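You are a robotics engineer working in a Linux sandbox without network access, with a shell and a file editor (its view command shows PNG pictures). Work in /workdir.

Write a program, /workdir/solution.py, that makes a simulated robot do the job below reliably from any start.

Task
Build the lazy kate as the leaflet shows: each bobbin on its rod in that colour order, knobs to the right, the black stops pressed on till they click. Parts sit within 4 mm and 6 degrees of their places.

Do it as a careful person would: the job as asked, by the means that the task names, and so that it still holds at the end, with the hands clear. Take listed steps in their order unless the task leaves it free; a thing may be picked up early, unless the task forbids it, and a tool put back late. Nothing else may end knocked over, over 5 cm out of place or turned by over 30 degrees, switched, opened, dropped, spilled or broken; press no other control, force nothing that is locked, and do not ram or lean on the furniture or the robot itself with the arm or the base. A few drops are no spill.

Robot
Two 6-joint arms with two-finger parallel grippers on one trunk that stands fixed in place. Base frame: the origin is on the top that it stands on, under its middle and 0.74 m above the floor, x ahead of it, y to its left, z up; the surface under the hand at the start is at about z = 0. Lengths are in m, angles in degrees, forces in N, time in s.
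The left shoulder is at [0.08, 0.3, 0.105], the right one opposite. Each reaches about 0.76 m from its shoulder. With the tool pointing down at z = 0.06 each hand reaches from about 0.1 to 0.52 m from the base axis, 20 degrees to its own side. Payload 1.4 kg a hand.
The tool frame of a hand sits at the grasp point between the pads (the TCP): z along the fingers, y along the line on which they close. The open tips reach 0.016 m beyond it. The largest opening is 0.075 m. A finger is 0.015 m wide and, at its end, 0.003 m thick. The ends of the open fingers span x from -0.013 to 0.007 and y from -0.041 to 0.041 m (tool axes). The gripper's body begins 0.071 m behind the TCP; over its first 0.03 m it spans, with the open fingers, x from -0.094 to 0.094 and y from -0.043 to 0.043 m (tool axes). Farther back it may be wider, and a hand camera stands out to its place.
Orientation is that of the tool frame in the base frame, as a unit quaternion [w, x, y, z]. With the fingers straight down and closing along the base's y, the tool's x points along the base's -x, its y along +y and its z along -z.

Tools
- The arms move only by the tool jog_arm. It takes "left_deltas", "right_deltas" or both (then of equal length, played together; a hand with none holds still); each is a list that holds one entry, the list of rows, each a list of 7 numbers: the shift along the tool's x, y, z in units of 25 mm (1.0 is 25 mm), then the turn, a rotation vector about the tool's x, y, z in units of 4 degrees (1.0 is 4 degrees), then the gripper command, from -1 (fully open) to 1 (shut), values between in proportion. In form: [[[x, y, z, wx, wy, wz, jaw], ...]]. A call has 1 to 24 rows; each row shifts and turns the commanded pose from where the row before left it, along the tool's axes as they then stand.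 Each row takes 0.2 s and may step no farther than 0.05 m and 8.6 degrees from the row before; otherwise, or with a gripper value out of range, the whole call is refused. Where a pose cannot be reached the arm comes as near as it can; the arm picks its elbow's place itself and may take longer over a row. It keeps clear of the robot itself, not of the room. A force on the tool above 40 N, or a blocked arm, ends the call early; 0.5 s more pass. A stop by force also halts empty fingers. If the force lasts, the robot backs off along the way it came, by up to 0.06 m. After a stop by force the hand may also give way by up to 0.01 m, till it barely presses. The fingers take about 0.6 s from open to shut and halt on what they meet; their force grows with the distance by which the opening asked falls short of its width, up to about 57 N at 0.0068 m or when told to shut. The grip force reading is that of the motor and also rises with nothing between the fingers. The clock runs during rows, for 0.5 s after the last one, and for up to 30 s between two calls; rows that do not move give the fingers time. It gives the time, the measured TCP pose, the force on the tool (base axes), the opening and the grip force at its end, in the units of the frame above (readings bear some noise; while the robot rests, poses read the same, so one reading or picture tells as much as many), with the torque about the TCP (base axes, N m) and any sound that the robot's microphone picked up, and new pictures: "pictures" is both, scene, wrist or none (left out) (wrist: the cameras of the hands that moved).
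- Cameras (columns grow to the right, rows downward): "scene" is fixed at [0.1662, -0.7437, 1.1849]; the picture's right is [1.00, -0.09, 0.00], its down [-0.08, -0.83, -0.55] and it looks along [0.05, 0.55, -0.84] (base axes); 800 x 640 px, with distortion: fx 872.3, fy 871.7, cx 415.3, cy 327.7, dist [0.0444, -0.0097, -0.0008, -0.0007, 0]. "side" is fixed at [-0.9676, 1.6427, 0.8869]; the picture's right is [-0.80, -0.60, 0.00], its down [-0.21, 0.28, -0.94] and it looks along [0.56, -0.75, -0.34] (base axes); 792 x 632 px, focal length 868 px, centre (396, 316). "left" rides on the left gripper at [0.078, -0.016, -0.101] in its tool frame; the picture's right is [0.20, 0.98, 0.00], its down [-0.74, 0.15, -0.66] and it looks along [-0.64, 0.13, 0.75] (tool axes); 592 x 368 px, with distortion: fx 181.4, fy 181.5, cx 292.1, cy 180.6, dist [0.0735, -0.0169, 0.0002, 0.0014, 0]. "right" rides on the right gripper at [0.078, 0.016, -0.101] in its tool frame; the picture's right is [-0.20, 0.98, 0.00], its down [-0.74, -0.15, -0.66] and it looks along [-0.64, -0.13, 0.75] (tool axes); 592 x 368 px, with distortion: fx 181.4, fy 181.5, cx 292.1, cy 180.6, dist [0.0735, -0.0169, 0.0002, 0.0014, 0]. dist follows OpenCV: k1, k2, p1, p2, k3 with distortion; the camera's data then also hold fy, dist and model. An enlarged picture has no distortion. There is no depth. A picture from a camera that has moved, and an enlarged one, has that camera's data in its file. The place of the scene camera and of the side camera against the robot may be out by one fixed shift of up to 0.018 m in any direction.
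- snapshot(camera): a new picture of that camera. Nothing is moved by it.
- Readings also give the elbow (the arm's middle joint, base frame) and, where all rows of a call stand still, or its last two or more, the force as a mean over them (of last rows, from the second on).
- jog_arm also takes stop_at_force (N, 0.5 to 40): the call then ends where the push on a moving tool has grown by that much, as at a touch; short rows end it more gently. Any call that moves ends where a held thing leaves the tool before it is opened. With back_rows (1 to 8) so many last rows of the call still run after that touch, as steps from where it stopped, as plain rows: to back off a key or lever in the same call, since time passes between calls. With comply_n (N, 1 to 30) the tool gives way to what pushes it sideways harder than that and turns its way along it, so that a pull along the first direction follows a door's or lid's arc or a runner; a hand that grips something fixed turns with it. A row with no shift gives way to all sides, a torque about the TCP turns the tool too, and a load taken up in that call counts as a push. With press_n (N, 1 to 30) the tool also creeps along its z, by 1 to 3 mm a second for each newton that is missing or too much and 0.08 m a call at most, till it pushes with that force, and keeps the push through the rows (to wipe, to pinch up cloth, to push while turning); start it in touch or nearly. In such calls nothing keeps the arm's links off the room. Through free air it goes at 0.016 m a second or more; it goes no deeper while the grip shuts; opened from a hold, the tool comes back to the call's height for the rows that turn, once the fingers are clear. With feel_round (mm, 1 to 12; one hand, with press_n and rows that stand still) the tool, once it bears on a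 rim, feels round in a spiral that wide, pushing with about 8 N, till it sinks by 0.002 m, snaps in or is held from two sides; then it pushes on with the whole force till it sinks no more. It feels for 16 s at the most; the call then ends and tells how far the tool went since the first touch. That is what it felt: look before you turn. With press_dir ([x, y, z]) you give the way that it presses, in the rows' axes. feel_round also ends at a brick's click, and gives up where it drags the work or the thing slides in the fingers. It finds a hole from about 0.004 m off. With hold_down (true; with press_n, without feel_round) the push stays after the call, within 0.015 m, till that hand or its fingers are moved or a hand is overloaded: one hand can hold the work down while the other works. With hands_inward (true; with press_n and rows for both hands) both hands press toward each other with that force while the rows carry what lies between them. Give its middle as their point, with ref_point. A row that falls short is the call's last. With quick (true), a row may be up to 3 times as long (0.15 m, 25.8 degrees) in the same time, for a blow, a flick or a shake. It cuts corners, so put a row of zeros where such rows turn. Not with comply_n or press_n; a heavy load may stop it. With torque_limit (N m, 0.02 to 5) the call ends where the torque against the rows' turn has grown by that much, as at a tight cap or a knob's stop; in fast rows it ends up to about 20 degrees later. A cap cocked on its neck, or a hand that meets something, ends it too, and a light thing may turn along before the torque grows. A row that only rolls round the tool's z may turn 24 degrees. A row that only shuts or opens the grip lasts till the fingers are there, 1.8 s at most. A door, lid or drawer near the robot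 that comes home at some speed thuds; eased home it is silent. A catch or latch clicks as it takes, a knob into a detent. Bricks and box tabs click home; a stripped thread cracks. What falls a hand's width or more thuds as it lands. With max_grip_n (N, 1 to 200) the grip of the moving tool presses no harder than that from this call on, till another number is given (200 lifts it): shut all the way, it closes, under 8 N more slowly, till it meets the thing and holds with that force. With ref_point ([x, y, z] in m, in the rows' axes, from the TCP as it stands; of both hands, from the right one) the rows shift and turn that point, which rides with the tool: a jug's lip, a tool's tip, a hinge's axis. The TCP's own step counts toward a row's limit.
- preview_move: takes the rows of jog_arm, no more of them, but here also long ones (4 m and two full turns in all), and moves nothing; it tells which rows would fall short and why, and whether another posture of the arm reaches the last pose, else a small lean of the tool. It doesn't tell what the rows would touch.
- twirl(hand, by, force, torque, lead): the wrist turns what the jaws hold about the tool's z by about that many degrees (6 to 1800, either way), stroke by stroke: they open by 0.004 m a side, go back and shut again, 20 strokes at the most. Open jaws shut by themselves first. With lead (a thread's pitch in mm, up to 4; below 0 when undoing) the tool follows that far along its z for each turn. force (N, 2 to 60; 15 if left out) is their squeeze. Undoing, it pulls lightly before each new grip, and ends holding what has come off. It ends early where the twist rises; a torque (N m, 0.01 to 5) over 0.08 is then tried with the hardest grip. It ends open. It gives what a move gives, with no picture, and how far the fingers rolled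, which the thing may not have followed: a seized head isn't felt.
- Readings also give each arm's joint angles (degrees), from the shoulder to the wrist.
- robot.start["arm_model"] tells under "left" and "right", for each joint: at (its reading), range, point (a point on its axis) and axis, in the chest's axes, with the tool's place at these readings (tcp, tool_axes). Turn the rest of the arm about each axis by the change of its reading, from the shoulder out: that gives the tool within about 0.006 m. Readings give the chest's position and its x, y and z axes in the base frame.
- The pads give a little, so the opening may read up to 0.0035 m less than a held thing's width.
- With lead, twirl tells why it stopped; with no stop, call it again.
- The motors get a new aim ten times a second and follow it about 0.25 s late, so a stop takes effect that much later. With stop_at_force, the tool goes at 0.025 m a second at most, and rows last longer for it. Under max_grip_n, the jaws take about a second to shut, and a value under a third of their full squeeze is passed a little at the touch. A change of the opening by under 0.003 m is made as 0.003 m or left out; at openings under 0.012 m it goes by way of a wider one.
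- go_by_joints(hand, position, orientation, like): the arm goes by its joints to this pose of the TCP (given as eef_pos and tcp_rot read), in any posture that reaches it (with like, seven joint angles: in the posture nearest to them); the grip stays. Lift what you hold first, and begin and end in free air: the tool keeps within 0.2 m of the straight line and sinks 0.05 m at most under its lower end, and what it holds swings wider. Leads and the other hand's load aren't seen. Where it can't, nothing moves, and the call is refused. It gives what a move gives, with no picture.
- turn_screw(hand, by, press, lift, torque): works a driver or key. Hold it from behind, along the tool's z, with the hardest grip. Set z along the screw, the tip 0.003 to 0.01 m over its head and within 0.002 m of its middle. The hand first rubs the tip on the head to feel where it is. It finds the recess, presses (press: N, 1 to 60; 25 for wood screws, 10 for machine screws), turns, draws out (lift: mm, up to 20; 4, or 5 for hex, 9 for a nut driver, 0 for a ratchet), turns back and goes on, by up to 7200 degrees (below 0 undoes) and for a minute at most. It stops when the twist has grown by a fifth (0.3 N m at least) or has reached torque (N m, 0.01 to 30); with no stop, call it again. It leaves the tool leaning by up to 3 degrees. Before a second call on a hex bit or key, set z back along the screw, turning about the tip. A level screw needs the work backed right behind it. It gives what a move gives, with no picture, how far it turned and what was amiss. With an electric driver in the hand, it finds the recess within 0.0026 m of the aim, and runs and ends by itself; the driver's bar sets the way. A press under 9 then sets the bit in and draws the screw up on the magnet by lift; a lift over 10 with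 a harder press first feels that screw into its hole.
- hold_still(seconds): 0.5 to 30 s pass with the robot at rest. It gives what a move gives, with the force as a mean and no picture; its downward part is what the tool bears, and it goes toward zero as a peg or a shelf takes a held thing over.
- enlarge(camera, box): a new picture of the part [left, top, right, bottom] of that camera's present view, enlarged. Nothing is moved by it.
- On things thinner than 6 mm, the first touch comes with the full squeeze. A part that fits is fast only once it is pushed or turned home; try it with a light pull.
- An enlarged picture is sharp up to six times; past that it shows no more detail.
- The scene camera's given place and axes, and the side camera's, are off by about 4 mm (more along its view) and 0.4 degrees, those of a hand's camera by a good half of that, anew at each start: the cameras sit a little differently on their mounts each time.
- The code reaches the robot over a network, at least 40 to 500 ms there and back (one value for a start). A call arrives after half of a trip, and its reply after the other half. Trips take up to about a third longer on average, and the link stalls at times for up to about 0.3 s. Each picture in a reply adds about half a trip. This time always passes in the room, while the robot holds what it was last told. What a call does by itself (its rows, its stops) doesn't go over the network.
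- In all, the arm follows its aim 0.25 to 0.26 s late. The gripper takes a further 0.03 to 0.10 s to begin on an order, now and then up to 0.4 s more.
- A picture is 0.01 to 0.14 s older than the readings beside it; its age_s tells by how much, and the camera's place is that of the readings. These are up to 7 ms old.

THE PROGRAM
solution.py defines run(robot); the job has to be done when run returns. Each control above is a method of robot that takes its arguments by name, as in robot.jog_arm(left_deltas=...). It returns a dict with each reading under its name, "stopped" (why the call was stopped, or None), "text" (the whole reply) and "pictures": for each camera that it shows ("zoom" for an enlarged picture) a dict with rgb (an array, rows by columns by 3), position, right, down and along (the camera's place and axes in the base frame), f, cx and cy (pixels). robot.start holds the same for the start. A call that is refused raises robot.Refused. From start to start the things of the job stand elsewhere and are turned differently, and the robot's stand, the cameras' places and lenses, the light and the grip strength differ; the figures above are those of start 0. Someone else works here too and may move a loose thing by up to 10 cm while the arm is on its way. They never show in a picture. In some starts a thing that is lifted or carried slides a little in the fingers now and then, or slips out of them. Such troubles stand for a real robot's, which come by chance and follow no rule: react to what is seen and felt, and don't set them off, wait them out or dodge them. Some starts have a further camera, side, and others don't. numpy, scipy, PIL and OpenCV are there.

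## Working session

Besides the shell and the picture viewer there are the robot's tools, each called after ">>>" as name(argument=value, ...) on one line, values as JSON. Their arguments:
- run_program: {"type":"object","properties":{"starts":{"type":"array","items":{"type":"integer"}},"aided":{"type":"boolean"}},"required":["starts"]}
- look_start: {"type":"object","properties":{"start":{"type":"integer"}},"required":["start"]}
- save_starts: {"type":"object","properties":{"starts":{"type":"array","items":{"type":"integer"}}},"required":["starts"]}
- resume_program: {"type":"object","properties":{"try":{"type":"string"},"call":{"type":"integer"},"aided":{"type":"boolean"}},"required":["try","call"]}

Start 0 reads:
time: 0.0
left_eef_pos: [0.3965, 0.2972, 0.1323]
left_tcp_rot: [-0.003, -0.003, 1.0, -0.004]
left_force: [-0.9, -1.0, 0.4]
left_torque: [-0.01, -0.01, 0.01]
left_grip_width: 0.075
left_grasp_force: 0.0
left_joint angles: [0.2, 24.9, 0.0, 72.6, 82.8, 89.6, 0.5]
left_elbow: [0.191, 0.2992, 0.3449]
right_eef_pos: [0.3996, -0.2975, 0.1311]
right_tcp_rot: [0.003, 0.003, 1.0, 0.003]
right_force: [0.0, -0.8, -1.1]
right_torque: [0.0, 0.01, -0.01]
right_grip_width: 0.075
right_grasp_force: 0.0
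right_joint angles: [0.2, 24.8, 0.0, 72.8, 82.0, 89.7, 0.5]
right_elbow: [0.191, -0.299, 0.345]
chest position: [-0.0001, -0.0, 0.1051]
chest axes: [[1.0, 0.0, 0.0], [0.0, 1.0, 0.0], [0.0, 0.0, 1.0]]
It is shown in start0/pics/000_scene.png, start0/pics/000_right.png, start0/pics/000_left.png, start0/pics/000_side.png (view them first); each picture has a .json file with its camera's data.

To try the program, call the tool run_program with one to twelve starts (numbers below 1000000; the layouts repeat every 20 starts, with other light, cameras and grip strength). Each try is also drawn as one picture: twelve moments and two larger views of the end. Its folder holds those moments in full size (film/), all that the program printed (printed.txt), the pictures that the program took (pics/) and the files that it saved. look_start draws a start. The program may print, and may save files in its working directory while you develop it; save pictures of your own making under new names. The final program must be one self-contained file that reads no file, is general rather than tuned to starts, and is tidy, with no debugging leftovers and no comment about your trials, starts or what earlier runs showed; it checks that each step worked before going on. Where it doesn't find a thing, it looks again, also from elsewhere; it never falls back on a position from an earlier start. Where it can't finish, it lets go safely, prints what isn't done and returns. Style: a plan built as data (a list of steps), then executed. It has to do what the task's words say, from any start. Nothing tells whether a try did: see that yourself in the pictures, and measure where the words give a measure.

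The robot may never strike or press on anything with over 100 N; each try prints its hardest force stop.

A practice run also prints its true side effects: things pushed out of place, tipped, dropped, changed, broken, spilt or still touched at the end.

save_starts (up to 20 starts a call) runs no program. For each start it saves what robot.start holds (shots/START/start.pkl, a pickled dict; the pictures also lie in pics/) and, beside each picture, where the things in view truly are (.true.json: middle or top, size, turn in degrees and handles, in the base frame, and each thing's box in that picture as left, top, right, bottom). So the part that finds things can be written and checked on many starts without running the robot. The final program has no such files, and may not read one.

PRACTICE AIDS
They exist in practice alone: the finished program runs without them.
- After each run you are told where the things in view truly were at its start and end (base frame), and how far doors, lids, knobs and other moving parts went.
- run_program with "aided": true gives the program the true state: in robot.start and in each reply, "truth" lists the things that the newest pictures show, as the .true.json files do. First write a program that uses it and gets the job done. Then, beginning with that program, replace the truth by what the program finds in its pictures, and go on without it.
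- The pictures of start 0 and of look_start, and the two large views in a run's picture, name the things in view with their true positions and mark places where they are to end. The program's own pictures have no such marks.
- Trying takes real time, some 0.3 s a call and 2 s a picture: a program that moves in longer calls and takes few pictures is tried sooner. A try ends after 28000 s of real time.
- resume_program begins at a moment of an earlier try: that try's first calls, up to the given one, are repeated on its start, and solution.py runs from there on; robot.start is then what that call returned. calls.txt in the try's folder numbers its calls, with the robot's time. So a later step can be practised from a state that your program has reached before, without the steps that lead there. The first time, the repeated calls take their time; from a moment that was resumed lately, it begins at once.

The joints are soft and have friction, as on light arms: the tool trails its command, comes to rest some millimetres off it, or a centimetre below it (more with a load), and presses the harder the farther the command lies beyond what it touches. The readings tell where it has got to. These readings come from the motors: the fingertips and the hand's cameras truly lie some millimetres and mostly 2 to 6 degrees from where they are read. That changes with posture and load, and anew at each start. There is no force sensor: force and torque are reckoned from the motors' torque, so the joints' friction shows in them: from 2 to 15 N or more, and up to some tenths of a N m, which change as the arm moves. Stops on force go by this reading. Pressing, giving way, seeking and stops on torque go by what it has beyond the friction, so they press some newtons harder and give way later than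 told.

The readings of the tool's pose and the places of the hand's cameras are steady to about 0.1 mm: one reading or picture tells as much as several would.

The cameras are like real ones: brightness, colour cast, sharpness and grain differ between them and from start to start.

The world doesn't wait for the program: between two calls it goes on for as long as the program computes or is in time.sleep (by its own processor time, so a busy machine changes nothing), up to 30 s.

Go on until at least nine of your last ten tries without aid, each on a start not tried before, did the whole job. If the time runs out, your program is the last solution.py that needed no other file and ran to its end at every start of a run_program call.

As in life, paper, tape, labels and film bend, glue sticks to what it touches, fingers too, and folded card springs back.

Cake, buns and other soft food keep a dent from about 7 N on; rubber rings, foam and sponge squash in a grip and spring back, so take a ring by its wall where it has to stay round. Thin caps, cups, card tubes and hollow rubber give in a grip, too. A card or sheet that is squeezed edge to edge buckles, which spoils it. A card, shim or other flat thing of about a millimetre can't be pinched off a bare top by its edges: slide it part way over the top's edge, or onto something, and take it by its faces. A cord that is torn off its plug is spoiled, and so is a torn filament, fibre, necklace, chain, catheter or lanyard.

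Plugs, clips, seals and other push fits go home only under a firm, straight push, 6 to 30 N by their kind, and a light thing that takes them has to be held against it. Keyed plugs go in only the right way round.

```bash
cd /workdir; ls -laR . | head -50; cat start0/pics/*.json; nproc; free -g; python3 -V
```

```text
.:
total 16
drwxr-xr-x  4 agent agent 4096 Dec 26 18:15 .
drwxr-xr-x 22 root  root  4096 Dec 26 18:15 ..
drwxr-xr-x  2 agent agent 4096 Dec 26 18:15 pics
drwxr-xr-x  3 agent agent 4096 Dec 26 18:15 start0

./pics:
total 8
drwxr-xr-x 2 agent agent 4096 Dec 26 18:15 .
drwxr-xr-x 4 agent agent 4096 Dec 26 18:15 ..

./start0:
total 12
drwxr-xr-x 3 agent agent 4096 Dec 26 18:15 .
drwxr-xr-x 4 agent agent 4096 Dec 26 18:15 ..
drwxr-xr-x 2 agent agent 4096 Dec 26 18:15 pics

./start0/pics:
total 2320
drwxr-xr-x 2 agent agent   4096 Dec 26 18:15 .
drwxr-xr-x 3 agent agent   4096 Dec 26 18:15 ..
-rw-r--r-- 1 agent agent    276 Jan  1  1970 000_left.json
-rw-r--r-- 1 agent agent 332353 Jan  1  1970 000_left.png
-rw-r--r-- 1 agent agent    274 Jan  1  1970 000_right.json
-rw-r--r-- 1 agent agent 313255 Jan  1  1970 000_right.png
-rw-r--r-- 1 agent agent    279 Jan  1  1970 000_scene.json
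-rw-r--r-- 1 agent agent 816847 Jan  1  1970 000_scene.png
-rw-r--r-- 1 agent agent    199 Jan  1  1970 000_side.json
-rw-r--r-- 1 agent agent 877881 Jan  1  1970 000_side.png
{"position": [0.3191, 0.2815, 0.2331], "right": [-0.2067, 0.9784, -0.0057], "down": [0.7423, 0.1605, 0.6506], "along": [0.6375, 0.1302, -0.7595], "f": 181.4, "cx": 292.1, "cy": 180.6, "fy": 181.5, "dist": [0.0735, -0.0169, 0.0002, 0.0014, 0], "model": "radial", "age_s": 0.07}{"position": [0.3204, -0.281, 0.2318], "right": [0.2083, 0.978, 0.0054], "down": [0.7338, -0.16, 0.6602], "along": [0.6466, -0.1335, -0.7511], "f": 181.4, "cx": 292.1, "cy": 180.6, "fy": 181.5, "dist": [0.0735, -0.0169, 0.0002, 0.0014, 0], "model": "radial", "age_s": 0.099}{"position": [0.1662, -0.7437, 1.1849], "right": [0.9957, -0.0931, 0.0], "down": [-0.0778, -0.8325, -0.5486], "along": [0.0511, 0.5462, -0.8361], "f": 872.3, "cx": 415.3, "cy": 327.7, "fy": 871.7, "dist": [0.0444, -0.0097, -0.0008, -0.0007, 0], "model": "radial", "age_s": 0.095}{"position": [-0.9676, 1.6427, 0.8869], "right": [-0.8035, -0.5953, 0.0], "down": [-0.2054, 0.2772, -0.9386], "along": [0.5588, -0.7542, -0.345], "f": 868.2, "cx": 396.0, "cy": 316.0, "age_s": 0.099}2
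               total        used        free      shared  buff/cache   available
Mem:               3           0           3           0           0           3
Swap:              0           0           0
Python 3.13.15
```

View /workdir/start0/pics/000_scene.png

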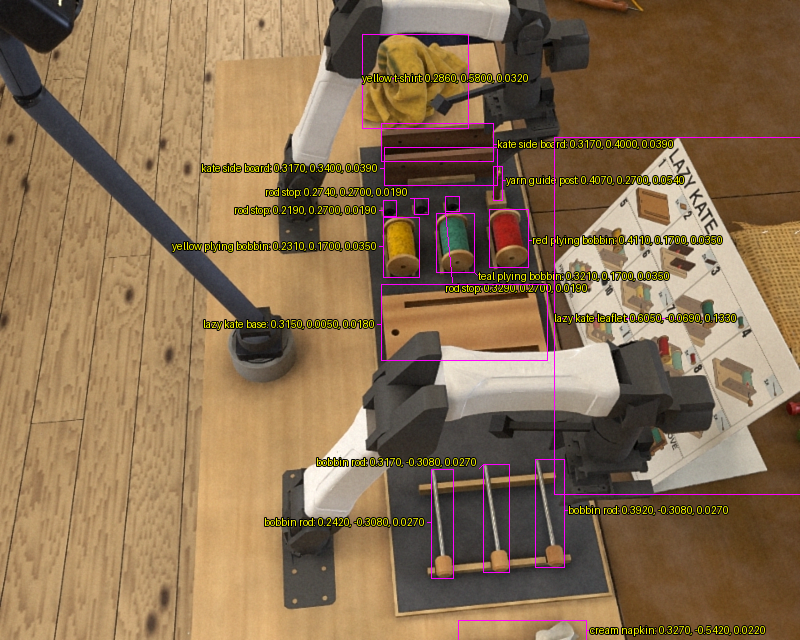

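View /workdir/start0/pics/000_right.png

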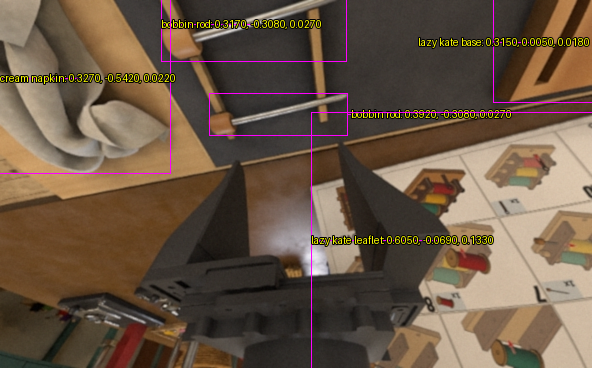

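View /workdir/start0/pics/000_left.png

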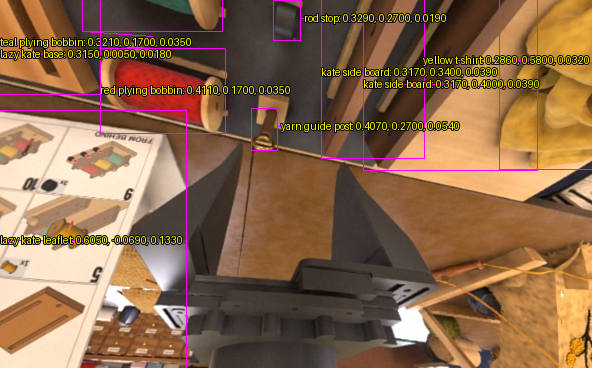

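View /workdir/start0/pics/000_side.png

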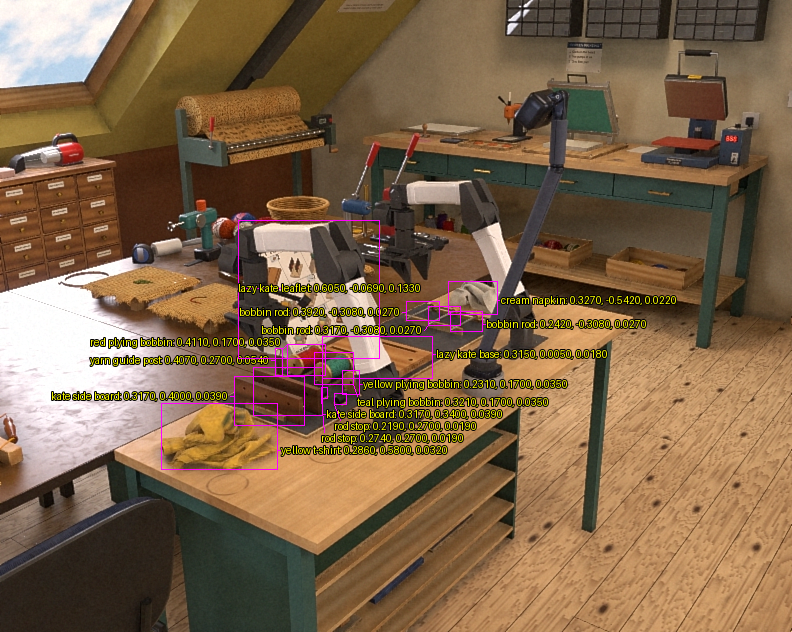

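>>> save_starts(starts=[0,1,2,3,4,5,6,7,8,9,10,11,12,13,14,15,16,17,18,19])

```text
shots/0: start.pkl, pics/000_scene.true.json, pics/000_right.true.json, pics/000_left.true.json, pics/000_side.true.json
shots/1: start.pkl, pics/000_scene.true.json, pics/000_right.true.json, pics/000_left.true.json, pics/000_side.true.json
shots/2: start.pkl, pics/000_scene.true.json, pics/000_right.true.json, pics/000_left.true.json, pics/000_side.true.json
shots/3: start.pkl, pics/000_scene.true.json, pics/000_right.true.json, pics/000_left.true.json, pics/000_side.true.json
shots/4: start.pkl, pics/000_scene.true.json, pics/000_right.true.json, pics/000_left.true.json, pics/000_side.true.json
shots/5: start.pkl, pics/000_scene.true.json, pics/000_right.true.json, pics/000_left.true.json, pics/000_side.true.json
shots/6: start.pkl, pics/000_scene.true.json, pics/000_right.true.json, pics/000_left.true.json, pics/000_side.true.json
shots/7: start.pkl, pics/000_scene.true.json, pics/000_right.true.json, pics/000_left.true.json, pics/000_side.true.json
shots/8: start.pkl, pics/000_scene.true.json, pics/000_right.true.json, pics/000_left.true.json, pics/000_side.true.json
shots/9: start.pkl, pics/000_scene.true.json, pics/000_right.true.json, pics/000_left.true.json, pics/000_side.true.json
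shots/10: start.pkl, pics/000_scene.true.json, pics/000_right.true.json, pics/000_left.true.json, pics/000_side.true.json
shots/11: start.pkl, pics/000_scene.true.json, pics/000_right.true.json, pics/000_left.true.json, pics/000_side.true.json
shots/12: start.pkl, pics/000_scene.true.json, pics/000_right.true.json, pics/000_left.true.json, pics/000_side.true.json
shots/13: start.pkl, pics/000_scene.true.json, pics/000_right.true.json, pics/000_left.true.json, pics/000_side.true.json
shots/14: start.pkl, pics/000_scene.true.json, pics/000_right.true.json, pics/000_left.true.json, pics/000_side.true.json
shots/15: start.pkl, pics/000_scene.true.json, pics/000_right.true.json, pics/000_left.true.json, pics/000_side.true.json
shots/16: start.pkl, pics/000_scene.true.json, pics/000_right.true.json, pics/000_left.true.json, pics/000_side.true.json
shots/17: start.pkl, pics/000_scene.true.json, pics/000_right.true.json, pics/000_left.true.json, pics/000_side.true.json
shots/18: start.pkl, pics/000_scene.true.json, pics/000_right.true.json, pics/000_left.true.json, pics/000_side.true.json
shots/19: start.pkl, pics/000_scene.true.json, pics/000_right.true.json, pics/000_left.true.json, pics/000_side.true.json
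```

```bash
cd /workdir; ls -R shots/0; cat shots/0/pics/000_scene.true.json; echo; python3 -c "
import pickle
s=pickle.load(open('shots/0/start.pkl','rb'))
for k,v in s.items():
    if k=='pictures':
        for c,p in v.items(): print(c,{a:(b if a!='rgb' else b.shape) for a,b in p.items()})
    else: print(k,v)
"; pip list 2>/dev/null
```

```text
shots/0:
pics
start.pkl

shots/0/pics:
000_left.json
000_left.png
000_left.true.json
000_right.json
000_right.png
000_right.true.json
000_scene.json
000_scene.png
000_scene.true.json
000_side.json
000_side.png
000_side.true.json
{"time_s": 0.0, "things": [{"name": "kate side board", "centre": [0.317, 0.34, 0.039], "size": [0.012, 0.2, 0.062], "yaw": -90.0, "tilt": 0, "foot_top_z": [0.008, 0.07], "box": [384, 147, 497, 185]}, {"name": "kate side board", "centre": [0.317, 0.4, 0.039], "size": [0.012, 0.2, 0.062], "yaw": -90.0, "tilt": 0, "foot_top_z": [0.008, 0.07], "box": [381, 123, 493, 161]}, {"name": "red plying bobbin", "centre": [0.411, 0.17, 0.035], "size": [0.054, 0.054, 0.085], "yaw": 0.0, "tilt": 90, "foot_top_z": [0.004, 0.066], "box": [489, 209, 528, 267]}, {"name": "bobbin rod", "centre": [0.242, -0.308, 0.027], "size": [0.022, 0.022, 0.153], "yaw": -178.0, "tilt": 90, "foot_top_z": [0.016, 0.038], "box": [431, 469, 453, 578]}, {"name": "yellow plying bobbin", "centre": [0.231, 0.17, 0.035], "size": [0.054, 0.054, 0.085], "yaw": 0.0, "tilt": 90, "foot_top_z": [0.004, 0.066], "box": [383, 217, 419, 277]}, {"name": "bobbin rod", "centre": [0.317, -0.308, 0.027], "size": [0.022, 0.022, 0.153], "yaw": -178.0, "tilt": 90, "foot_top_z": [0.016, 0.038], "box": [483, 464, 509, 572]}, {"name": "teal plying bobbin", "centre": [0.321, 0.17, 0.035], "size": [0.054, 0.054, 0.085], "yaw": 0.0, "tilt": 90, "foot_top_z": [0.004,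 0.066], "box": [436, 213, 474, 272]}, {"name": "bobbin rod", "centre": [0.392, -0.308, 0.027], "size": [0.022, 0.022, 0.153], "yaw": -178.0, "tilt": 90, "foot_top_z": [0.016, 0.038], "box": [535, 459, 564, 567]}, {"name": "yarn guide post", "centre": [0.407, 0.27, 0.054], "size": [0.019, 0.012, 0.088], "yaw": -90.0, "tilt": 0, "foot_top_z": [0.01, 0.098], "box": [493, 166, 502, 200]}, {"name": "rod stop", "centre": [0.219, 0.27, 0.019], "size": [0.022, 0.022, 0.02], "yaw": 0.0, "tilt": 90, "foot_top_z": [0.006, 0.032], "box": [383, 200, 396, 216]}, {"name": "rod stop", "centre": [0.274, 0.27, 0.019], "size": [0.022, 0.022, 0.02], "yaw": 0.0, "tilt": 90, "foot_top_z": [0.006, 0.032], "box": [414, 198, 428, 214]}, {"name": "rod stop", "centre": [0.329, 0.27, 0.019], "size": [0.022, 0.022, 0.02], "yaw": 0.0, "tilt": 90, "foot_top_z": [0.006, 0.032], "box": [445, 196, 459, 211]}, {"name": "cream napkin", "centre": [0.327, -0.542, 0.022], "corners": [[0.392, -0.452, 0.001], [0.25, -0.468, 0.003], [0.294, -0.661, 0.013], [0.402, -0.613, 0.006]], "top_z": 0.069, "own_corners": [[0.408, -0.472, 0.001], [0.369, -0.593, 0.001], [0.342, -0.657, 0.001], [0.297, -0.487, 0.045]], "lies_open": 0.24, "box": [458, 620, 586, 660]}, {"name": "lazy kate leaflet", "centre": [0.605, -0.069, 0.133], "size": [0.42, 0.193, 0.265], "yaw": -84.0, "tilt": 0, "foot_top_z": [0.0, 0.265], "box": [554, 137, 809, 494]}, {"name": "yellow t-shirt", "centre": [0.286, 0.58, 0.032], "corners": [[0.33, 0.679, 0.002], [0.186, 0.509, 0.004], [0.235, 0.479, 0.004], [0.403, 0.627, 0.008]], "top_z": 0.111, "own_corners": [[0.29, 0.501, 0.001], [0.282, 0.573, 0.001], [0.384, 0.629, 0.001], [0.209, 0.525, 0.001]], "lies_open": 0.2, "neck": [0.308, 0.664, 0.005], "box": [362, 34, 468, 128]}, {"name": "lazy kate base",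 "centre": [0.315, 0.005, 0.018], "size": [0.144, 0.248, 0.02], "yaw": -90.0, "tilt": 0, "foot_top_z": [0.008, 0.028], "box": [381, 284, 547, 360]}]}
stopped None
text time: 0.0
left_eef_pos: [0.3965, 0.2972, 0.1323]
left_tcp_rot: [-0.003, -0.003, 1.0, -0.004]
left_force: [-0.9, -1.0, 0.4]
left_torque: [-0.01, -0.01, 0.01]
left_grip_width: 0.075
left_grasp_force: 0.0
left_joint angles: [0.2, 24.9, 0.0, 72.6, 82.8, 89.6, 0.5]
left_elbow: [0.191, 0.2992, 0.3449]
right_eef_pos: [0.3996, -0.2975, 0.1311]
right_tcp_rot: [0.003, 0.003, 1.0, 0.003]
right_force: [0.0, -0.8, -1.1]
right_torque: [0.0, 0.01, -0.01]
right_grip_width: 0.075
right_grasp_force: 0.0
right_joint angles: [0.2, 24.8, 0.0, 72.8, 82.0, 89.7, 0.5]
right_elbow: [0.191, -0.299, 0.345]
chest position: [-0.0001, -0.0, 0.1051]
chest axes: [[1.0, 0.0, 0.0], [0.0, 1.0, 0.0], [0.0, 0.0, 1.0]]
time 0.0
left_eef_pos [0.3965, 0.2972, 0.1323]
left_tcp_rot [-0.003, -0.003, 1.0, -0.004]
left_force [-0.9, -1.0, 0.4]
left_torque [-0.01, -0.01, 0.01]
left_grip_width 0.075
left_grasp_force 0.0
left_joint angles [0.2, 24.9, 0.0, 72.6, 82.8, 89.6, 0.5]
left_elbow [0.191, 0.2992, 0.3449]
right_eef_pos [0.3996, -0.2975, 0.1311]
right_tcp_rot [0.003, 0.003, 1.0, 0.003]
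right_force [0.0, -0.8, -1.1]
right_torque [0.0, 0.01, -0.01]
right_grip_width 0.075
right_grasp_force 0.0
right_joint angles [0.2, 24.8, 0.0, 72.8, 82.0, 89.7, 0.5]
right_elbow [0.191, -0.299, 0.345]
chest position [-0.0001, -0.0, 0.1051]
chest axes [[1.0, 0.0, 0.0], [0.0, 1.0, 0.0], [0.0, 0.0, 1.0]]
scene {'position': array([ 0.1662, -0.7437,  1.1849]), 'right': array([ 0.9957, -0.0931,  0.    ]), 'down': array([-0.0778, -0.8325, -0.5486]), 'along': array([ 0.0511,  0.5462, -0.8361]), 'f': 872.3, 'cx': 415.3, 'cy': 327.7, 'fy': 871.7, 'dist': array([ 0.0444, -0.0097, -0.0008, -0.0007,  0.    ]), 'model': 'radial', 'age_s': 0.095, 'rgb': (640, 800, 3)}
right {'position': array([ 0.3204, -0.281 ,  0.2318]), 'right': array([0.2083, 0.978 , 0.0054]), 'down': array([ 0.7338, -0.16  ,  0.6602]), 'along': array([ 0.6466, -0.1335, -0.7511]), 'f': 181.4, 'cx': 292.1, 'cy': 180.6, 'fy': 181.5, 'dist': array([ 0.0735, -0.0169,  0.0002,  0.0014,  0.    ]), 'model': 'radial', 'age_s': 0.099, 'rgb': (368, 592, 3)}
left {'position': array([0.3191, 0.2815, 0.2331]), 'right': array([-0.2067,  0.9784, -0.0057]), 'down': array([0.7423, 0.1605, 0.6506]), 'along': array([ 0.6375,  0.1302, -0.7595]), 'f': 181.4, 'cx': 292.1, 'cy': 180.6, 'fy': 181.5, 'dist': array([ 0.0735, -0.0169,  0.0002,  0.0014,  0.    ]), 'model': 'radial', 'age_s': 0.07, 'rgb': (368, 592, 3)}
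side {'position': array([-0.9676,  1.6427,  0.8869]), 'right': array([-0.8035, -0.5953,  0.    ]), 'down': array([-0.2054,  0.2772, -0.9386]), 'along': array([ 0.5588, -0.7542, -0.345 ]), 'f': 868.2, 'cx': 396.0, 'cy': 316.0, 'age_s': 0.099, 'rgb': (632, 792, 3)}
arm_model {'left': {'at': [0.21, 24.89, 0.0, 72.57, 82.82, 89.61, 0.49], 'range': [[-148.0, 173.0], [-88.0, 118.0], [0.0, 0.0], [2.0, 175.0], [-88.0, 88.0], [2.0, 178.0], [-118.0, 118.0]], 'point': [[0.06, 0.3, -0.0409], [0.08, 0.2999, 0.0], [0.08, 0.2999, 0.0], [0.1911, 0.2995, 0.2395], [0.4418, 0.2986, 0.2672], [0.481, 0.2985, 0.193], [0.4413, 0.2984, 0.1579]], 'axis': [[0.0, 0.0, -1.0], [0.0036, 1.0, 0.0], [0.0, 0.0, 0.0], [0.0036, 1.0, 0.0], [0.0036, 1.0, 0.0], [1.0, -0.0036, -0.005], [0.0051, 0.0068, 1.0]], 'slides': [False, False, False, False, False, False, False], 'tcp': [0.3966, 0.2973, 0.0271], 'tool_axes': [[-1.0, -0.0048, 0.0051], [-0.0049, 1.0, -0.0067], [-0.0051, -0.0068, -1.0]]}, 'right': {'at': [0.24, 24.83, 0.0, 72.77, 81.95, 89.73, 0.51], 'range': [[-148.0, 173.0], [-88.0, 118.0], [0.0, 0.0], [2.0, 175.0], [-88.0, 88.0], [2.0, 178.0], [-118.0, 118.0]], 'point': [[0.06, -0.3, -0.0409], [0.08, -0.2999, 0.0], [0.08, -0.2999, 0.0], [0.1909, -0.2994, 0.2396], [0.4417, -0.2984, 0.2667], [0.4817, -0.2982, 0.193], [0.4425, -0.2982, 0.1574]], 'axis': [[0.0, 0.0, 1.0], [-0.0042, 1.0, 0.0], [0.0, 0.0, 0.0], [-0.0042, 1.0, 0.0], [-0.0042, 1.0, 0.0], [-1.0, -0.0042, -0.0077], [0.0077, 0.0047, -1.0]], 'slides': [False, False, False, False, False, False, False], 'tcp': [0.3995, -0.2974, 0.026], 'tool_axes': [[-1.0, 0.0047, -0.0077], [0.0047, 1.0, 0.0047], [0.0077, 0.0047, -1.0]]}}
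```

```bash
cd /workdir; python3 -c "
import pickle,json,glob
for i in range(20):
    s=pickle.load(open(f'shots/{i}/start.pkl','rb'))
    print('==',i,list(s['pictures']), s['pictures']['scene']['position'], s['pictures']['scene']['f'],s['pictures']['scene']['rgb'].shape, s['pictures']['left']['f'],s['pictures']['left']['rgb'].shape,s['left_eef_pos'],s['right_eef_pos'],s['chest position'])
    seen={}
    for c in s['pictures']:
        for t in json.load(open(f'shots/{i}/pics/000_{c}.true.json'))['things']:
            seen[(t['name'],tuple(t['centre']))]=t
    for k in sorted(seen):
        t=seen[k]
        print('   ',t['name'],t['centre'],t.get('size'),t.get('yaw'),t.get('tilt'))
" > truth_all.txt; head -120 truth_all.txt; python3 -c "
import numpy,scipy,PIL,cv2;print(numpy.__version__,scipy.__version__,PIL.__version__,cv2.__version__)
import matplotlib"
```

```text
== 0 ['scene', 'right', 'left', 'side'] [ 0.1662 -0.7437  1.1849] 872.3 (640, 800, 3) 181.4 (368, 592, 3) [0.3965, 0.2972, 0.1323] [0.3996, -0.2975, 0.1311] [-0.0001, -0.0, 0.1051]
    bobbin rod [0.242, -0.308, 0.027] [0.022, 0.022, 0.153] -178.0 90
    bobbin rod [0.317, -0.308, 0.027] [0.022, 0.022, 0.153] -178.0 90
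    bobbin rod [0.392, -0.308, 0.027] [0.022, 0.022, 0.153] -178.0 90
    cream napkin [0.327, -0.542, 0.022] None None None
    kate side board [0.317, 0.34, 0.039] [0.012, 0.2, 0.062] -90.0 0
    kate side board [0.317, 0.4, 0.039] [0.012, 0.2, 0.062] -90.0 0
    lazy kate base [0.315, 0.005, 0.018] [0.144, 0.248, 0.02] -90.0 0
    lazy kate leaflet [0.605, -0.069, 0.133] [0.42, 0.193, 0.265] -84.0 0
    red plying bobbin [0.411, 0.17, 0.035] [0.054, 0.054, 0.085] 0.0 90
    rod stop [0.219, 0.27, 0.019] [0.022, 0.022, 0.02] 0.0 90
    rod stop [0.274, 0.27, 0.019] [0.022, 0.022, 0.02] 0.0 90
    rod stop [0.329, 0.27, 0.019] [0.022, 0.022, 0.02] 0.0 90
    teal plying bobbin [0.321, 0.17, 0.035] [0.054, 0.054, 0.085] 0.0 90
    yarn guide post [0.407, 0.27, 0.054] [0.019, 0.012, 0.088] -90.0 0
    yellow plying bobbin [0.231, 0.17, 0.035] [0.054, 0.054, 0.085] 0.0 90
    yellow t-shirt [0.286, 0.58, 0.032] None None None
== 1 ['scene', 'right', 'left', 'side'] [ 0.8301 -0.4036  0.721 ] 722.7 (640, 800, 3) 181.4 (368, 592, 3) [0.399, 0.2973, 0.132] [0.397, -0.2978, 0.1315] [0.0, -0.0002, 0.1051]
    bobbin rod [0.192, -0.358, 0.027] [0.022, 0.022, 0.153] -178.0 90
    bobbin rod [0.267, -0.358, 0.027] [0.022, 0.022, 0.153] -178.0 90
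    bobbin rod [0.342, -0.358, 0.027] [0.022, 0.022, 0.153] -178.0 90
    kate side board [0.267, 0.29, 0.039] [0.012, 0.2, 0.062] -90.0 0
    kate side board [0.267, 0.35, 0.039] [0.012, 0.2, 0.062] -90.0 0
    lazy kate base [0.265, -0.045, 0.018] [0.144, 0.248, 0.02] -90.0 0
    lazy kate kit board [0.267, -0.045, 0.014] [0.86, 0.29, 0.028] -90.0 0
    lazy kate leaflet [0.561, -0.104, 0.133] [0.42, 0.193, 0.265] -84.0 0
    red plying bobbin [0.361, 0.12, 0.035] [0.054, 0.054, 0.085] 0.0 90
    rod stop [0.169, 0.22, 0.019] [0.022, 0.022, 0.02] 0.0 90
    rod stop [0.224, 0.22, 0.019] [0.022, 0.022, 0.02] 0.0 90
    rod stop [0.279, 0.22, 0.019] [0.022, 0.022, 0.02] 0.0 90
    teal plying bobbin [0.271, 0.12, 0.035] [0.054, 0.054, 0.085] 0.0 90
    yarn guide post [0.357, 0.22, 0.054] [0.019, 0.012, 0.088] -90.0 0
    yellow plying bobbin [0.181, 0.12, 0.035] [0.054, 0.054, 0.085] 0.0 90
    yellow t-shirt [0.236, 0.53, 0.032] None None None
== 2 ['scene', 'right', 'left', 'side'] [-0.3064 -0.5505  1.1394] 872.3 (640, 800, 3) 181.4 (368, 592, 3) [0.3978, 0.297, 0.1321] [0.3977, -0.2975, 0.1309] [0.0001, 0.0, 0.1051]
    bobbin rod [0.242, -0.308, 0.027] [0.022, 0.022, 0.153] -178.0 90
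    bobbin rod [0.317, -0.308, 0.027] [0.022, 0.022, 0.153] -178.0 90
    bobbin rod [0.392, -0.308, 0.027] [0.022, 0.022, 0.153] -178.0 90
    cream napkin [0.327, -0.542, 0.022] None None None
    kate side board [0.317, 0.34, 0.039] [0.012, 0.2, 0.062] -90.0 0
    kate side board [0.317, 0.4, 0.039] [0.012, 0.2, 0.062] -90.0 0
    lazy kate base [0.315, 0.005, 0.018] [0.144, 0.248, 0.02] -90.0 0
    lazy kate kit board [0.317, 0.005, 0.014] [0.86, 0.29, 0.028] -90.0 0
    red plying bobbin [0.411, 0.17, 0.035] [0.054, 0.054, 0.085] 0.0 90
    rod stop [0.219, 0.27, 0.019] [0.022, 0.022, 0.02] 0.0 90
    rod stop [0.274, 0.27, 0.019] [0.022, 0.022, 0.02] 0.0 90
    rod stop [0.329, 0.27, 0.019] [0.022, 0.022, 0.02] 0.0 90
    teal plying bobbin [0.321, 0.17, 0.035] [0.054, 0.054, 0.085] 0.0 90
    yarn guide post [0.407, 0.27, 0.054] [0.019, 0.012, 0.088] -90.0 0
    yellow plying bobbin [0.231, 0.17, 0.035] [0.054, 0.054, 0.085] 0.0 90
    yellow t-shirt [0.286, 0.58, 0.032] None None None
== 3 ['scene', 'right', 'left', 'side'] [-0.3511 -0.5295  1.1855] 872.3 (640, 800, 3) 181.4 (368, 592, 3) [0.3987, 0.2972, 0.1322] [0.3985, -0.2975, 0.1311] [-0.0001, -0.0001, 0.105]
    bobbin rod [0.192, -0.358, 0.027] [0.022, 0.022, 0.153] -178.0 90
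    bobbin rod [0.267, -0.358, 0.027] [0.022, 0.022, 0.153] -178.0 90
    bobbin rod [0.342, -0.358, 0.027] [0.022, 0.022, 0.153] -178.0 90
    kate side board [0.267, 0.29, 0.039] [0.012, 0.2, 0.062] -90.0 0
    kate side board [0.267, 0.35, 0.039] [0.012, 0.2, 0.062] -90.0 0
    lazy kate base [0.265, -0.045, 0.018] [0.144, 0.248, 0.02] -90.0 0
    lazy kate kit board [0.267, -0.045, 0.014] [0.86, 0.29, 0.028] -90.0 0
    lazy kate leaflet [0.545, -0.043, 0.133] [0.42, 0.193, 0.265] -94.0 0
    red plying bobbin [0.361, 0.12, 0.035] [0.054, 0.054, 0.085] 0.0 90
    rod stop [0.169, 0.22, 0.019] [0.022, 0.022, 0.02] 0.0 90
    rod stop [0.224, 0.22, 0.019] [0.022, 0.022, 0.02] 0.0 90
    rod stop [0.279, 0.22, 0.019] [0.022, 0.022, 0.02] 0.0 90
    teal plying bobbin [0.271, 0.12, 0.035] [0.054, 0.054, 0.085] 0.0 90
    yarn guide post [0.357, 0.22, 0.054] [0.019, 0.012, 0.088] -90.0 0
    yellow plying bobbin [0.181, 0.12, 0.035] [0.054, 0.054, 0.085] 0.0 90
    yellow t-shirt [0.236, 0.53, 0.032] None None None
== 4 ['scene', 'right', 'left', 'side'] [-0.2645 -0.6762  1.0855] 872.3 (640, 800, 3) 181.4 (368, 592, 3) [0.3966, 0.297, 0.1318] [0.3994, -0.2976, 0.1308] [-0.0, 0.0001, 0.105]
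    bobbin rod [0.242, -0.308, 0.027] [0.022, 0.022, 0.153] -178.0 90
    bobbin rod [0.317, -0.308, 0.027] [0.022, 0.022, 0.153] -178.0 90
    bobbin rod [0.392, -0.308, 0.027] [0.022, 0.022, 0.153] -178.0 90
    cream napkin [0.327, -0.542, 0.022] None None None
    kate side board [0.317, 0.34, 0.039] [0.012, 0.2, 0.062] -90.0 0
    kate side board [0.317, 0.4, 0.039] [0.012, 0.2, 0.062] -90.0 0
    lazy kate base [0.315, 0.005, 0.018] [0.144, 0.248, 0.02] -90.0 0
    lazy kate kit board [0.317, 0.005, 0.014] [0.86, 0.29, 0.028] -90.0 0
    red plying bobbin [0.411, 0.17, 0.035] [0.054, 0.054, 0.085] 0.0 90
    rod stop [0.219, 0.27, 0.019] [0.022, 0.022, 0.02] 0.0 90
    rod stop [0.274, 0.27, 0.019] [0.022, 0.022, 0.02] 0.0 90
    rod stop [0.329, 0.27, 0.019] [0.022, 0.022, 0.02] 0.0 90
    teal plying bobbin [0.321, 0.17, 0.035] [0.054, 0.054, 0.085] 0.0 90
    yarn guide post [0.407, 0.27, 0.054] [0.019, 0.012, 0.088] -90.0 0
    yellow plying bobbin [0.231, 0.17, 0.035] [0.054, 0.054, 0.085] 0.0 90
    yellow t-shirt [0.286, 0.58, 0.032] None None None
== 5 ['scene', 'right', 'left', 'side'] [-0.1109 -0.4913  0.846 ] 683.4 (640, 800, 3) 181.4 (368, 592, 3) [0.3992, 0.2972, 0.1247] [0.3988, -0.2977, 0.1312] [0.0001, 0.0002, 0.1049]
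    bobbin rod [0.242, -0.308, 0.027] [0.022, 0.022, 0.153] -178.0 90
    bobbin rod [0.317, -0.308, 0.027] [0.022, 0.022, 0.153] -178.0 90
    bobbin rod [0.392, -0.308, 0.027] [0.022, 0.022, 0.153] -178.0 90
    cream napkin [0.327, -0.542, 0.022] None None None
    kate side board [0.317, 0.34, 0.039] [0.012, 0.2, 0.062] -90.0 0
    kate side board [0.317, 0.4, 0.039] [0.012, 0.2, 0.062] -90.0 0
    lazy kate base [0.315, 0.005, 0.018] [0.144, 0.248, 0.02] -90.0 0
    lazy kate kit board [0.317, 0.005, 0.014] [0.86, 0.29, 0.028] -90.0 0
    red plying bobbin [0.411, 0.17, 0.035] [0.054, 0.054, 0.085] 0.0 90
    rod stop [0.219, 0.27, 0.019] [0.022, 0.022, 0.02] 0.0 90
    rod stop [0.274, 0.27, 0.019] [0.022, 0.022, 0.02] 0.0 90
    rod stop [0.329, 0.27, 0.019] [0.022, 0.022, 0.02] 0.0 90
    teal plying bobbin [0.321, 0.17, 0.035] [0.054, 0.054, 0.085] 0.0 90
    yarn guide post [0.407, 0.27, 0.054] [0.019, 0.012, 0.088] -90.0 0
    yellow plying bobbin [0.231, 0.17, 0.035] [0.054, 0.054, 0.085] 0.0 90
    yellow t-shirt [0.286, 0.58, 0.032] None None None
== 6 ['scene', 'right', 'left', 'side'] [-0.2416 -0.8887  0.9856] 872.3 (640, 800, 3) 181.4 (368, 592, 3) [0.3965, 0.2971, 0.132] [0.3981, -0.2978, 0.1309] [-0.0001, -0.0, 0.1049]
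    bobbin rod [0.192, -0.358, 0.027] [0.022, 0.022, 0.153] -178.0 90
    bobbin rod [0.267, -0.358, 0.027] [0.022, 0.022, 0.153] -178.0 90
    bobbin rod [0.342, -0.358, 0.027] [0.022, 0.022, 0.153] -178.0 90
    kate side board [0.267, 0.29, 0.039] [0.012, 0.2, 0.062] -90.0 0
    kate side board [0.267, 0.35, 0.039] [0.012, 0.2, 0.062] -90.0 0
    lazy kate base [0.265, -0.045, 0.018] [0.144, 0.248, 0.02] -90.0 0
    lazy kate kit board [0.267, -0.045, 0.014] [0.86, 0.29, 0.028] -90.0 0
    lazy kate leaflet [0.535, -0.134, 0.133] [0.42, 0.193, 0.265] -92.0 0
    red plying bobbin [0.361, 0.12, 0.035] [0.054, 0.054, 0.085] 0.0 90
    rod stop [0.169, 0.22, 0.019] [0.022, 0.022, 0.02] 0.0 90
    rod stop [0.224, 0.22, 0.019] [0.022, 0.022, 0.02] 0.0 90
    rod stop [0.279, 0.22, 0.019] [0.022, 0.022, 0.02] 0.0 90
    teal plying bobbin [0.271, 0.12, 0.035] [0.054, 0.054, 0.085] 0.0 90
    yarn guide post [0.357, 0.22, 0.054] [0.019, 0.012, 0.088] -90.0 0
    yellow plying bobbin [0.181, 0.12, 0.035] [0.054, 0.054, 0.085] 0.0 90
    yellow t-shirt [0.236, 0.53, 0.032] None None None
== 7 ['scene', 'right', 'left', 'side'] [-0.2093 -0.6647  1.1267] 872.3 (640, 800, 3) 181.4 (368, 592, 3) [0.3985, 0.2976, 0.1294] [0.3983, -0.2978, 0.1311] [-0.0, 0.0, 0.1051]
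2.3.5 1.16.1 12.3.0 4.12.0Traceback (most recent call last):
  File "<string>", line 3, in <module>
    import matplotlib
ModuleNotFoundError: No module named 'matplotlib'
```

```bash
cd /workdir; mkdir -p view; python3 -c "
from PIL import Image
for k in range(5):
    im=Image.new('RGB',(1600,1280))
    for j in range(4):
        a=Image.open(f'shots/{k*4+j}/pics/000_scene.png')
        im.paste(a,((j%2)*800,(j//2)*640))
    im.save(f'view/scenes{k}.png')
"
```

```text
(no output)
```

```bash
cd /workdir; grep -E "==|base|bobbin |leaflet|post|kit" truth_all.txt | cut -c1-150 | awk '{printf "%s", $0; printf "\n"}' | grep -E "==|base|plying|leaflet" | sed 's/\[0.054, 0.054, 0.085\]//; s/\[0.144, 0.248, 0.02\]//; s/\[0.42, 0.193, 0.265\]//' | tail -85
```

```text
    red plying bobbin [0.411, 0.17, 0.035]  0.0 90
    teal plying bobbin [0.321, 0.17, 0.035]  0.0 90
    yellow plying bobbin [0.231, 0.17, 0.035]  0.0 90
== 6 ['scene', 'right', 'left', 'side'] [-0.2416 -0.8887  0.9856] 872.3 (640, 800, 3) 181.4 (368, 592, 3) [0.3965, 0.2971, 0.132] [0.3981, -0.2978, 0.
    lazy kate base [0.265, -0.045, 0.018]  -90.0 0
    lazy kate leaflet [0.535, -0.134, 0.133]  -92.0 0
    red plying bobbin [0.361, 0.12, 0.035]  0.0 90
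    teal plying bobbin [0.271, 0.12, 0.035]  0.0 90
    yellow plying bobbin [0.181, 0.12, 0.035]  0.0 90
== 7 ['scene', 'right', 'left', 'side'] [-0.2093 -0.6647  1.1267] 872.3 (640, 800, 3) 181.4 (368, 592, 3) [0.3985, 0.2976, 0.1294] [0.3983, -0.2978, 0
    lazy kate base [0.315, 0.005, 0.018]  -90.0 0
    lazy kate leaflet [0.595, -0.071, 0.133]  -91.0 0
    red plying bobbin [0.411, 0.17, 0.035]  0.0 90
    teal plying bobbin [0.321, 0.17, 0.035]  0.0 90
    yellow plying bobbin [0.231, 0.17, 0.035]  0.0 90
== 8 ['scene', 'right', 'left', 'side'] [-0.3176 -0.8326  0.9203] 872.3 (640, 800, 3) 181.4 (368, 592, 3) [0.398, 0.2973, 0.1322] [0.3984, -0.2974, 0.
    lazy kate base [0.315, 0.005, 0.018]  -90.0 0
    red plying bobbin [0.411, 0.17, 0.035]  0.0 90
    teal plying bobbin [0.321, 0.17, 0.035]  0.0 90
    yellow plying bobbin [0.231, 0.17, 0.035]  0.0 90
== 9 ['scene', 'right', 'left', 'side'] [-0.3077 -0.3027  0.7117] 740.2 (640, 800, 3) 181.4 (368, 592, 3) [0.3993, 0.2974, 0.1222] [0.3993, -0.2978, 0
    lazy kate base [0.315, 0.105, 0.018]  -90.0 0
    lazy kate leaflet [0.615, 0.065, 0.133]  -101.0 0
    red plying bobbin [0.411, 0.27, 0.035]  0.0 90
    teal plying bobbin [0.321, 0.27, 0.035]  0.0 90
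    yellow plying bobbin [0.231, 0.27, 0.035]  0.0 90
== 10 ['scene', 'right', 'left', 'side'] [-0.2962 -0.5609  1.1839] 872.3 (640, 800, 3) 181.4 (368, 592, 3) [0.3977, 0.2975, 0.1328] [0.3969, -0.2976, 
    lazy kate base [0.315, -0.045, 0.018]  -90.0 0
    lazy kate leaflet [0.585, -0.071, 0.133]  -91.0 0
    red plying bobbin [0.411, 0.12, 0.035]  0.0 90
    teal plying bobbin [0.321, 0.12, 0.035]  0.0 90
    yellow plying bobbin [0.231, 0.12, 0.035]  0.0 90
== 11 ['scene', 'right', 'left', 'side'] [-0.0522 -0.4161  0.8949] 681.2 (640, 800, 3) 181.4 (368, 592, 3) [0.3989, 0.2974, 0.1321] [0.3987, -0.2977, 
    lazy kate base [0.315, 0.005, 0.018]  -90.0 0
    red plying bobbin [0.411, 0.17, 0.035]  0.0 90
    teal plying bobbin [0.321, 0.17, 0.035]  0.0 90
    yellow plying bobbin [0.231, 0.17, 0.035]  0.0 90
== 12 ['scene', 'right', 'left', 'side'] [-0.2146 -0.7257  1.0809] 872.3 (640, 800, 3) 181.4 (368, 592, 3) [0.399, 0.2972, 0.1316] [0.3987, -0.2978, 0
    lazy kate base [0.315, 0.005, 0.018]  -90.0 0
    lazy kate leaflet [0.582, -0.036, 0.133]  -88.0 0
    red plying bobbin [0.411, 0.17, 0.035]  0.0 90
    teal plying bobbin [0.321, 0.17, 0.035]  0.0 90
    yellow plying bobbin [0.231, 0.17, 0.035]  0.0 90
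== 13 ['scene', 'right', 'left', 'side'] [-1.000e-04 -5.126e-01  8.258e-01] 718.6 (640, 800, 3) 181.4 (368, 592, 3) [0.3969, 0.2973, 0.1332] [0.3992, 
    lazy kate base [0.315, 0.055, 0.018]  -90.0 0
    lazy kate leaflet [0.587, 0.052, 0.133]  -93.0 0
    red plying bobbin [0.411, 0.22, 0.035]  0.0 90
    teal plying bobbin [0.321, 0.22, 0.035]  0.0 90
    yellow plying bobbin [0.231, 0.22, 0.035]  0.0 90
== 14 ['scene', 'right', 'left', 'side'] [ 1.2239 -0.1771  0.9187] 872.3 (640, 800, 3) 181.4 (368, 592, 3) [0.3981, 0.2972, 0.1382] [0.3988, -0.2978, 
    lazy kate base [0.315, -0.095, 0.018]  -90.0 0
    lazy kate leaflet [0.581, -0.136, 0.133]  -89.0 0
    red plying bobbin [0.411, 0.07, 0.035]  0.0 90
    teal plying bobbin [0.321, 0.07, 0.035]  0.0 90
    yellow plying bobbin [0.231, 0.07, 0.035]  0.0 90
== 15 ['scene', 'right', 'left', 'side'] [ 0.0148 -0.6552  1.1847] 872.3 (640, 800, 3) 181.4 (368, 592, 3) [0.3982, 0.2978, 0.133] [0.399, -0.2971, 0.
    lazy kate base [0.315, 0.055, 0.018]  -90.0 0
    lazy kate leaflet [0.615, 0.062, 0.133]  -85.0 0
    red plying bobbin [0.411, 0.22, 0.035]  0.0 90
    teal plying bobbin [0.321, 0.22, 0.035]  0.0 90
    yellow plying bobbin [0.231, 0.22, 0.035]  0.0 90
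== 16 ['scene', 'right', 'left', 'side'] [ 0.7243 -0.5111  1.2045] 872.3 (640, 800, 3) 181.4 (368, 592, 3) [0.3969, 0.2975, 0.1328] [0.3991, -0.2979, 
    lazy kate base [0.315, 0.005, 0.018]  -90.0 0
    lazy kate leaflet [0.594, -0.061, 0.133]  -86.0 0
    red plying bobbin [0.411, 0.17, 0.035]  0.0 90
    teal plying bobbin [0.321, 0.17, 0.035]  0.0 90
    yellow plying bobbin [0.231, 0.17, 0.035]  0.0 90
== 17 ['scene', 'right', 'left', 'side'] [-0.2051 -0.5399  0.7395] 722.0 (640, 800, 3) 181.4 (368, 592, 3) [0.3976, 0.2972, 0.1227] [0.4002, -0.2974, 
    lazy kate base [0.315, 0.005, 0.018]  -90.0 0
    lazy kate leaflet [0.601, -0.078, 0.133]  -84.0 0
    red plying bobbin [0.411, 0.17, 0.035]  0.0 90
    teal plying bobbin [0.321, 0.17, 0.035]  0.0 90
    yellow plying bobbin [0.231, 0.17, 0.035]  0.0 90
== 18 ['scene', 'right', 'left', 'side'] [ 0.925  -0.6244  0.9945] 872.3 (640, 800, 3) 181.4 (368, 592, 3) [0.3984, 0.2975, 0.1322] [0.3985, -0.2973, 
    lazy kate base [0.265, -0.045, 0.018]  -90.0 0
    lazy kate leaflet [0.544, -0.056, 0.133]  -86.0 0
    red plying bobbin [0.361, 0.12, 0.035]  0.0 90
    teal plying bobbin [0.271, 0.12, 0.035]  0.0 90
    yellow plying bobbin [0.181, 0.12, 0.035]  0.0 90
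== 19 ['scene', 'right', 'left', 'side'] [-0.0375 -0.5373  0.7727] 724.4 (640, 800, 3) 181.4 (368, 592, 3) [0.3996, 0.2973, 0.1159] [0.3973, -0.2975, 
    lazy kate base [0.315, 0.055, 0.018]  -90.0 0
    lazy kate leaflet [0.596, -0.031, 0.133]  -96.0 0
    red plying bobbin [0.411, 0.22, 0.035]  0.0 90
    teal plying bobbin [0.321, 0.22, 0.035]  0.0 90
    yellow plying bobbin [0.231, 0.22, 0.035]  0.0 90
```

View /workdir/view/scenes0.png

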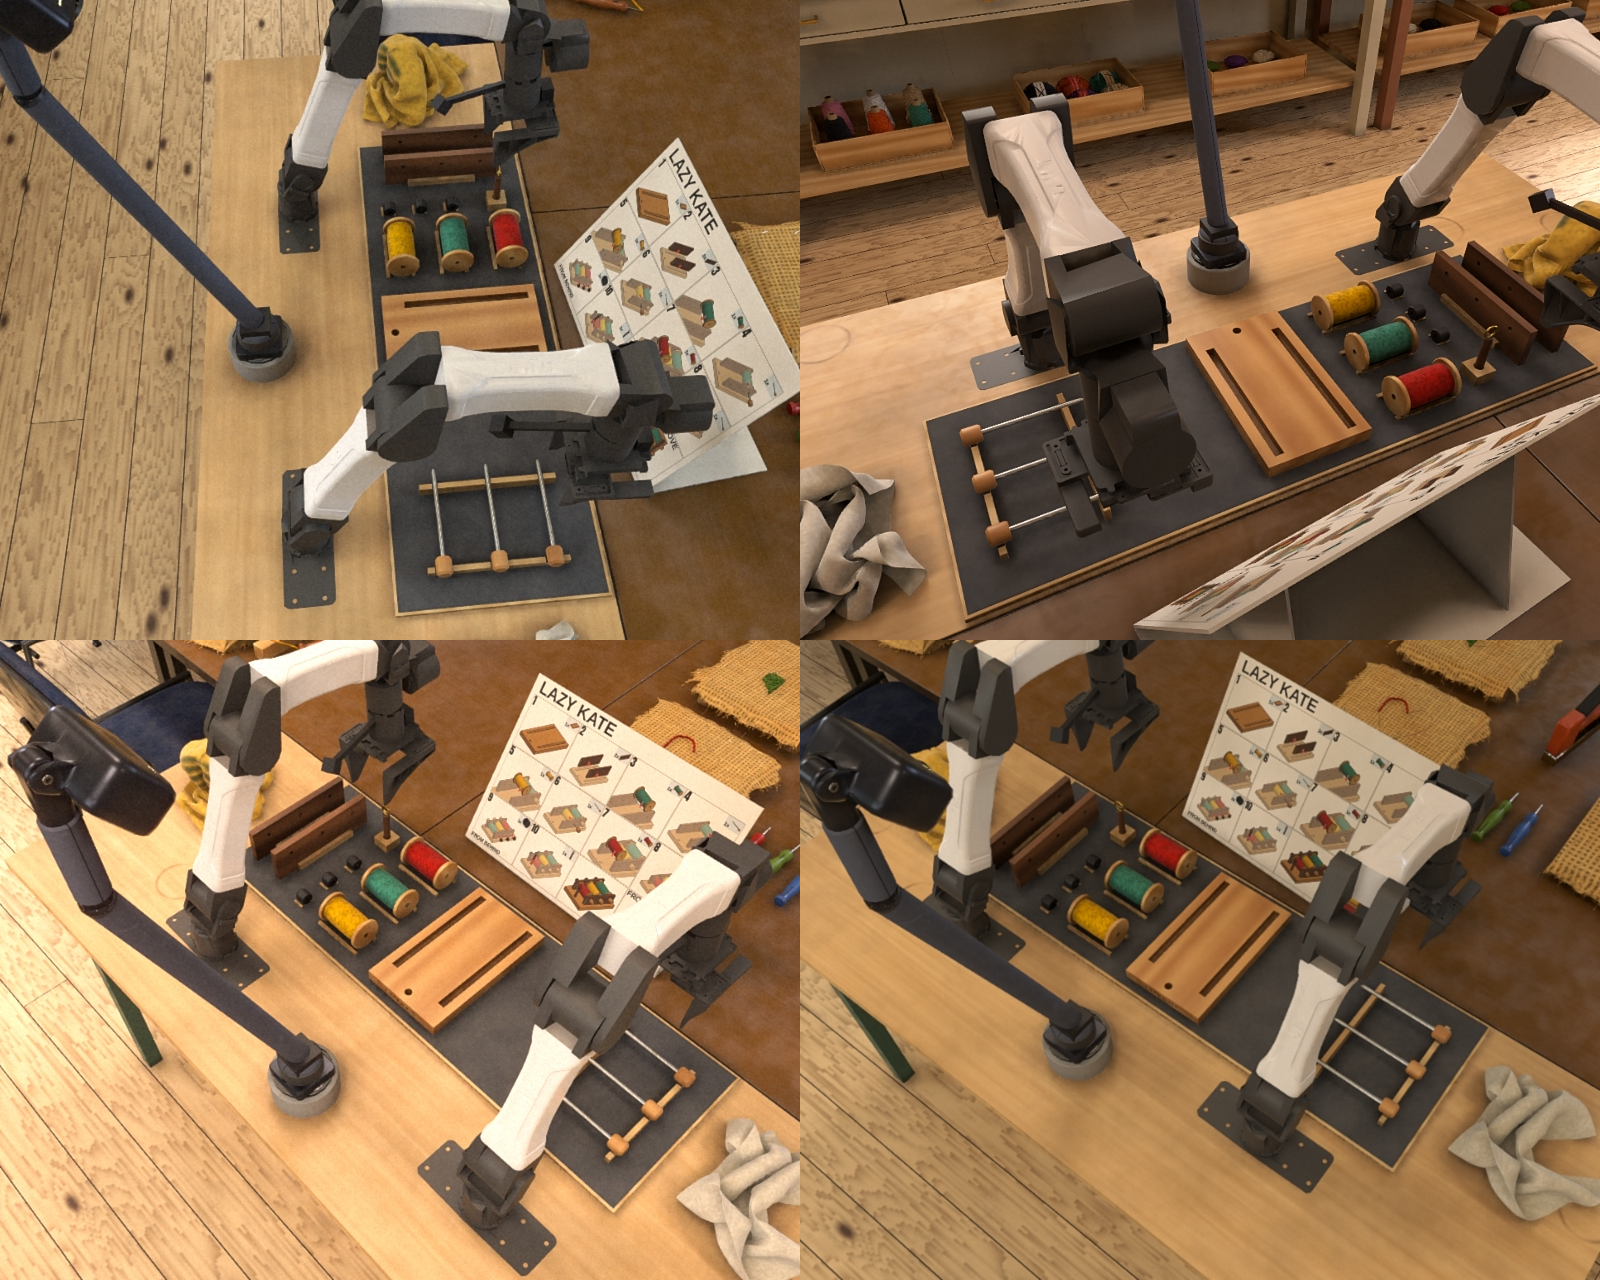

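```bash
cd /workdir; cat > solution.py <<'EOF'
import numpy as np
def run(robot):
    r = robot.jog_arm(left_deltas=[[[0.6,0.6,-0.6,0,0,0,-1]]*8], right_deltas=[[[0.6,-0.6,-0.6,0,0,0,-1]]*8], pictures="both")
    print(r["text"])
    for box in ([450,20,790,292],[460,30,630,166],[600,70,770,206],[450,120,620,256],[570,170,740,306],[220,100,420,260],[330,160,500,296],[360,220,560,380],[500,350,740,560]):
        r=robot.enlarge(camera="scene", box=box)
        print(r["text"], {k:v for k,v in r["pictures"]["zoom"].items() if k!="rgb"}, r["pictures"]["zoom"]["rgb"].shape)
EOF
```

```text
(no output)
```

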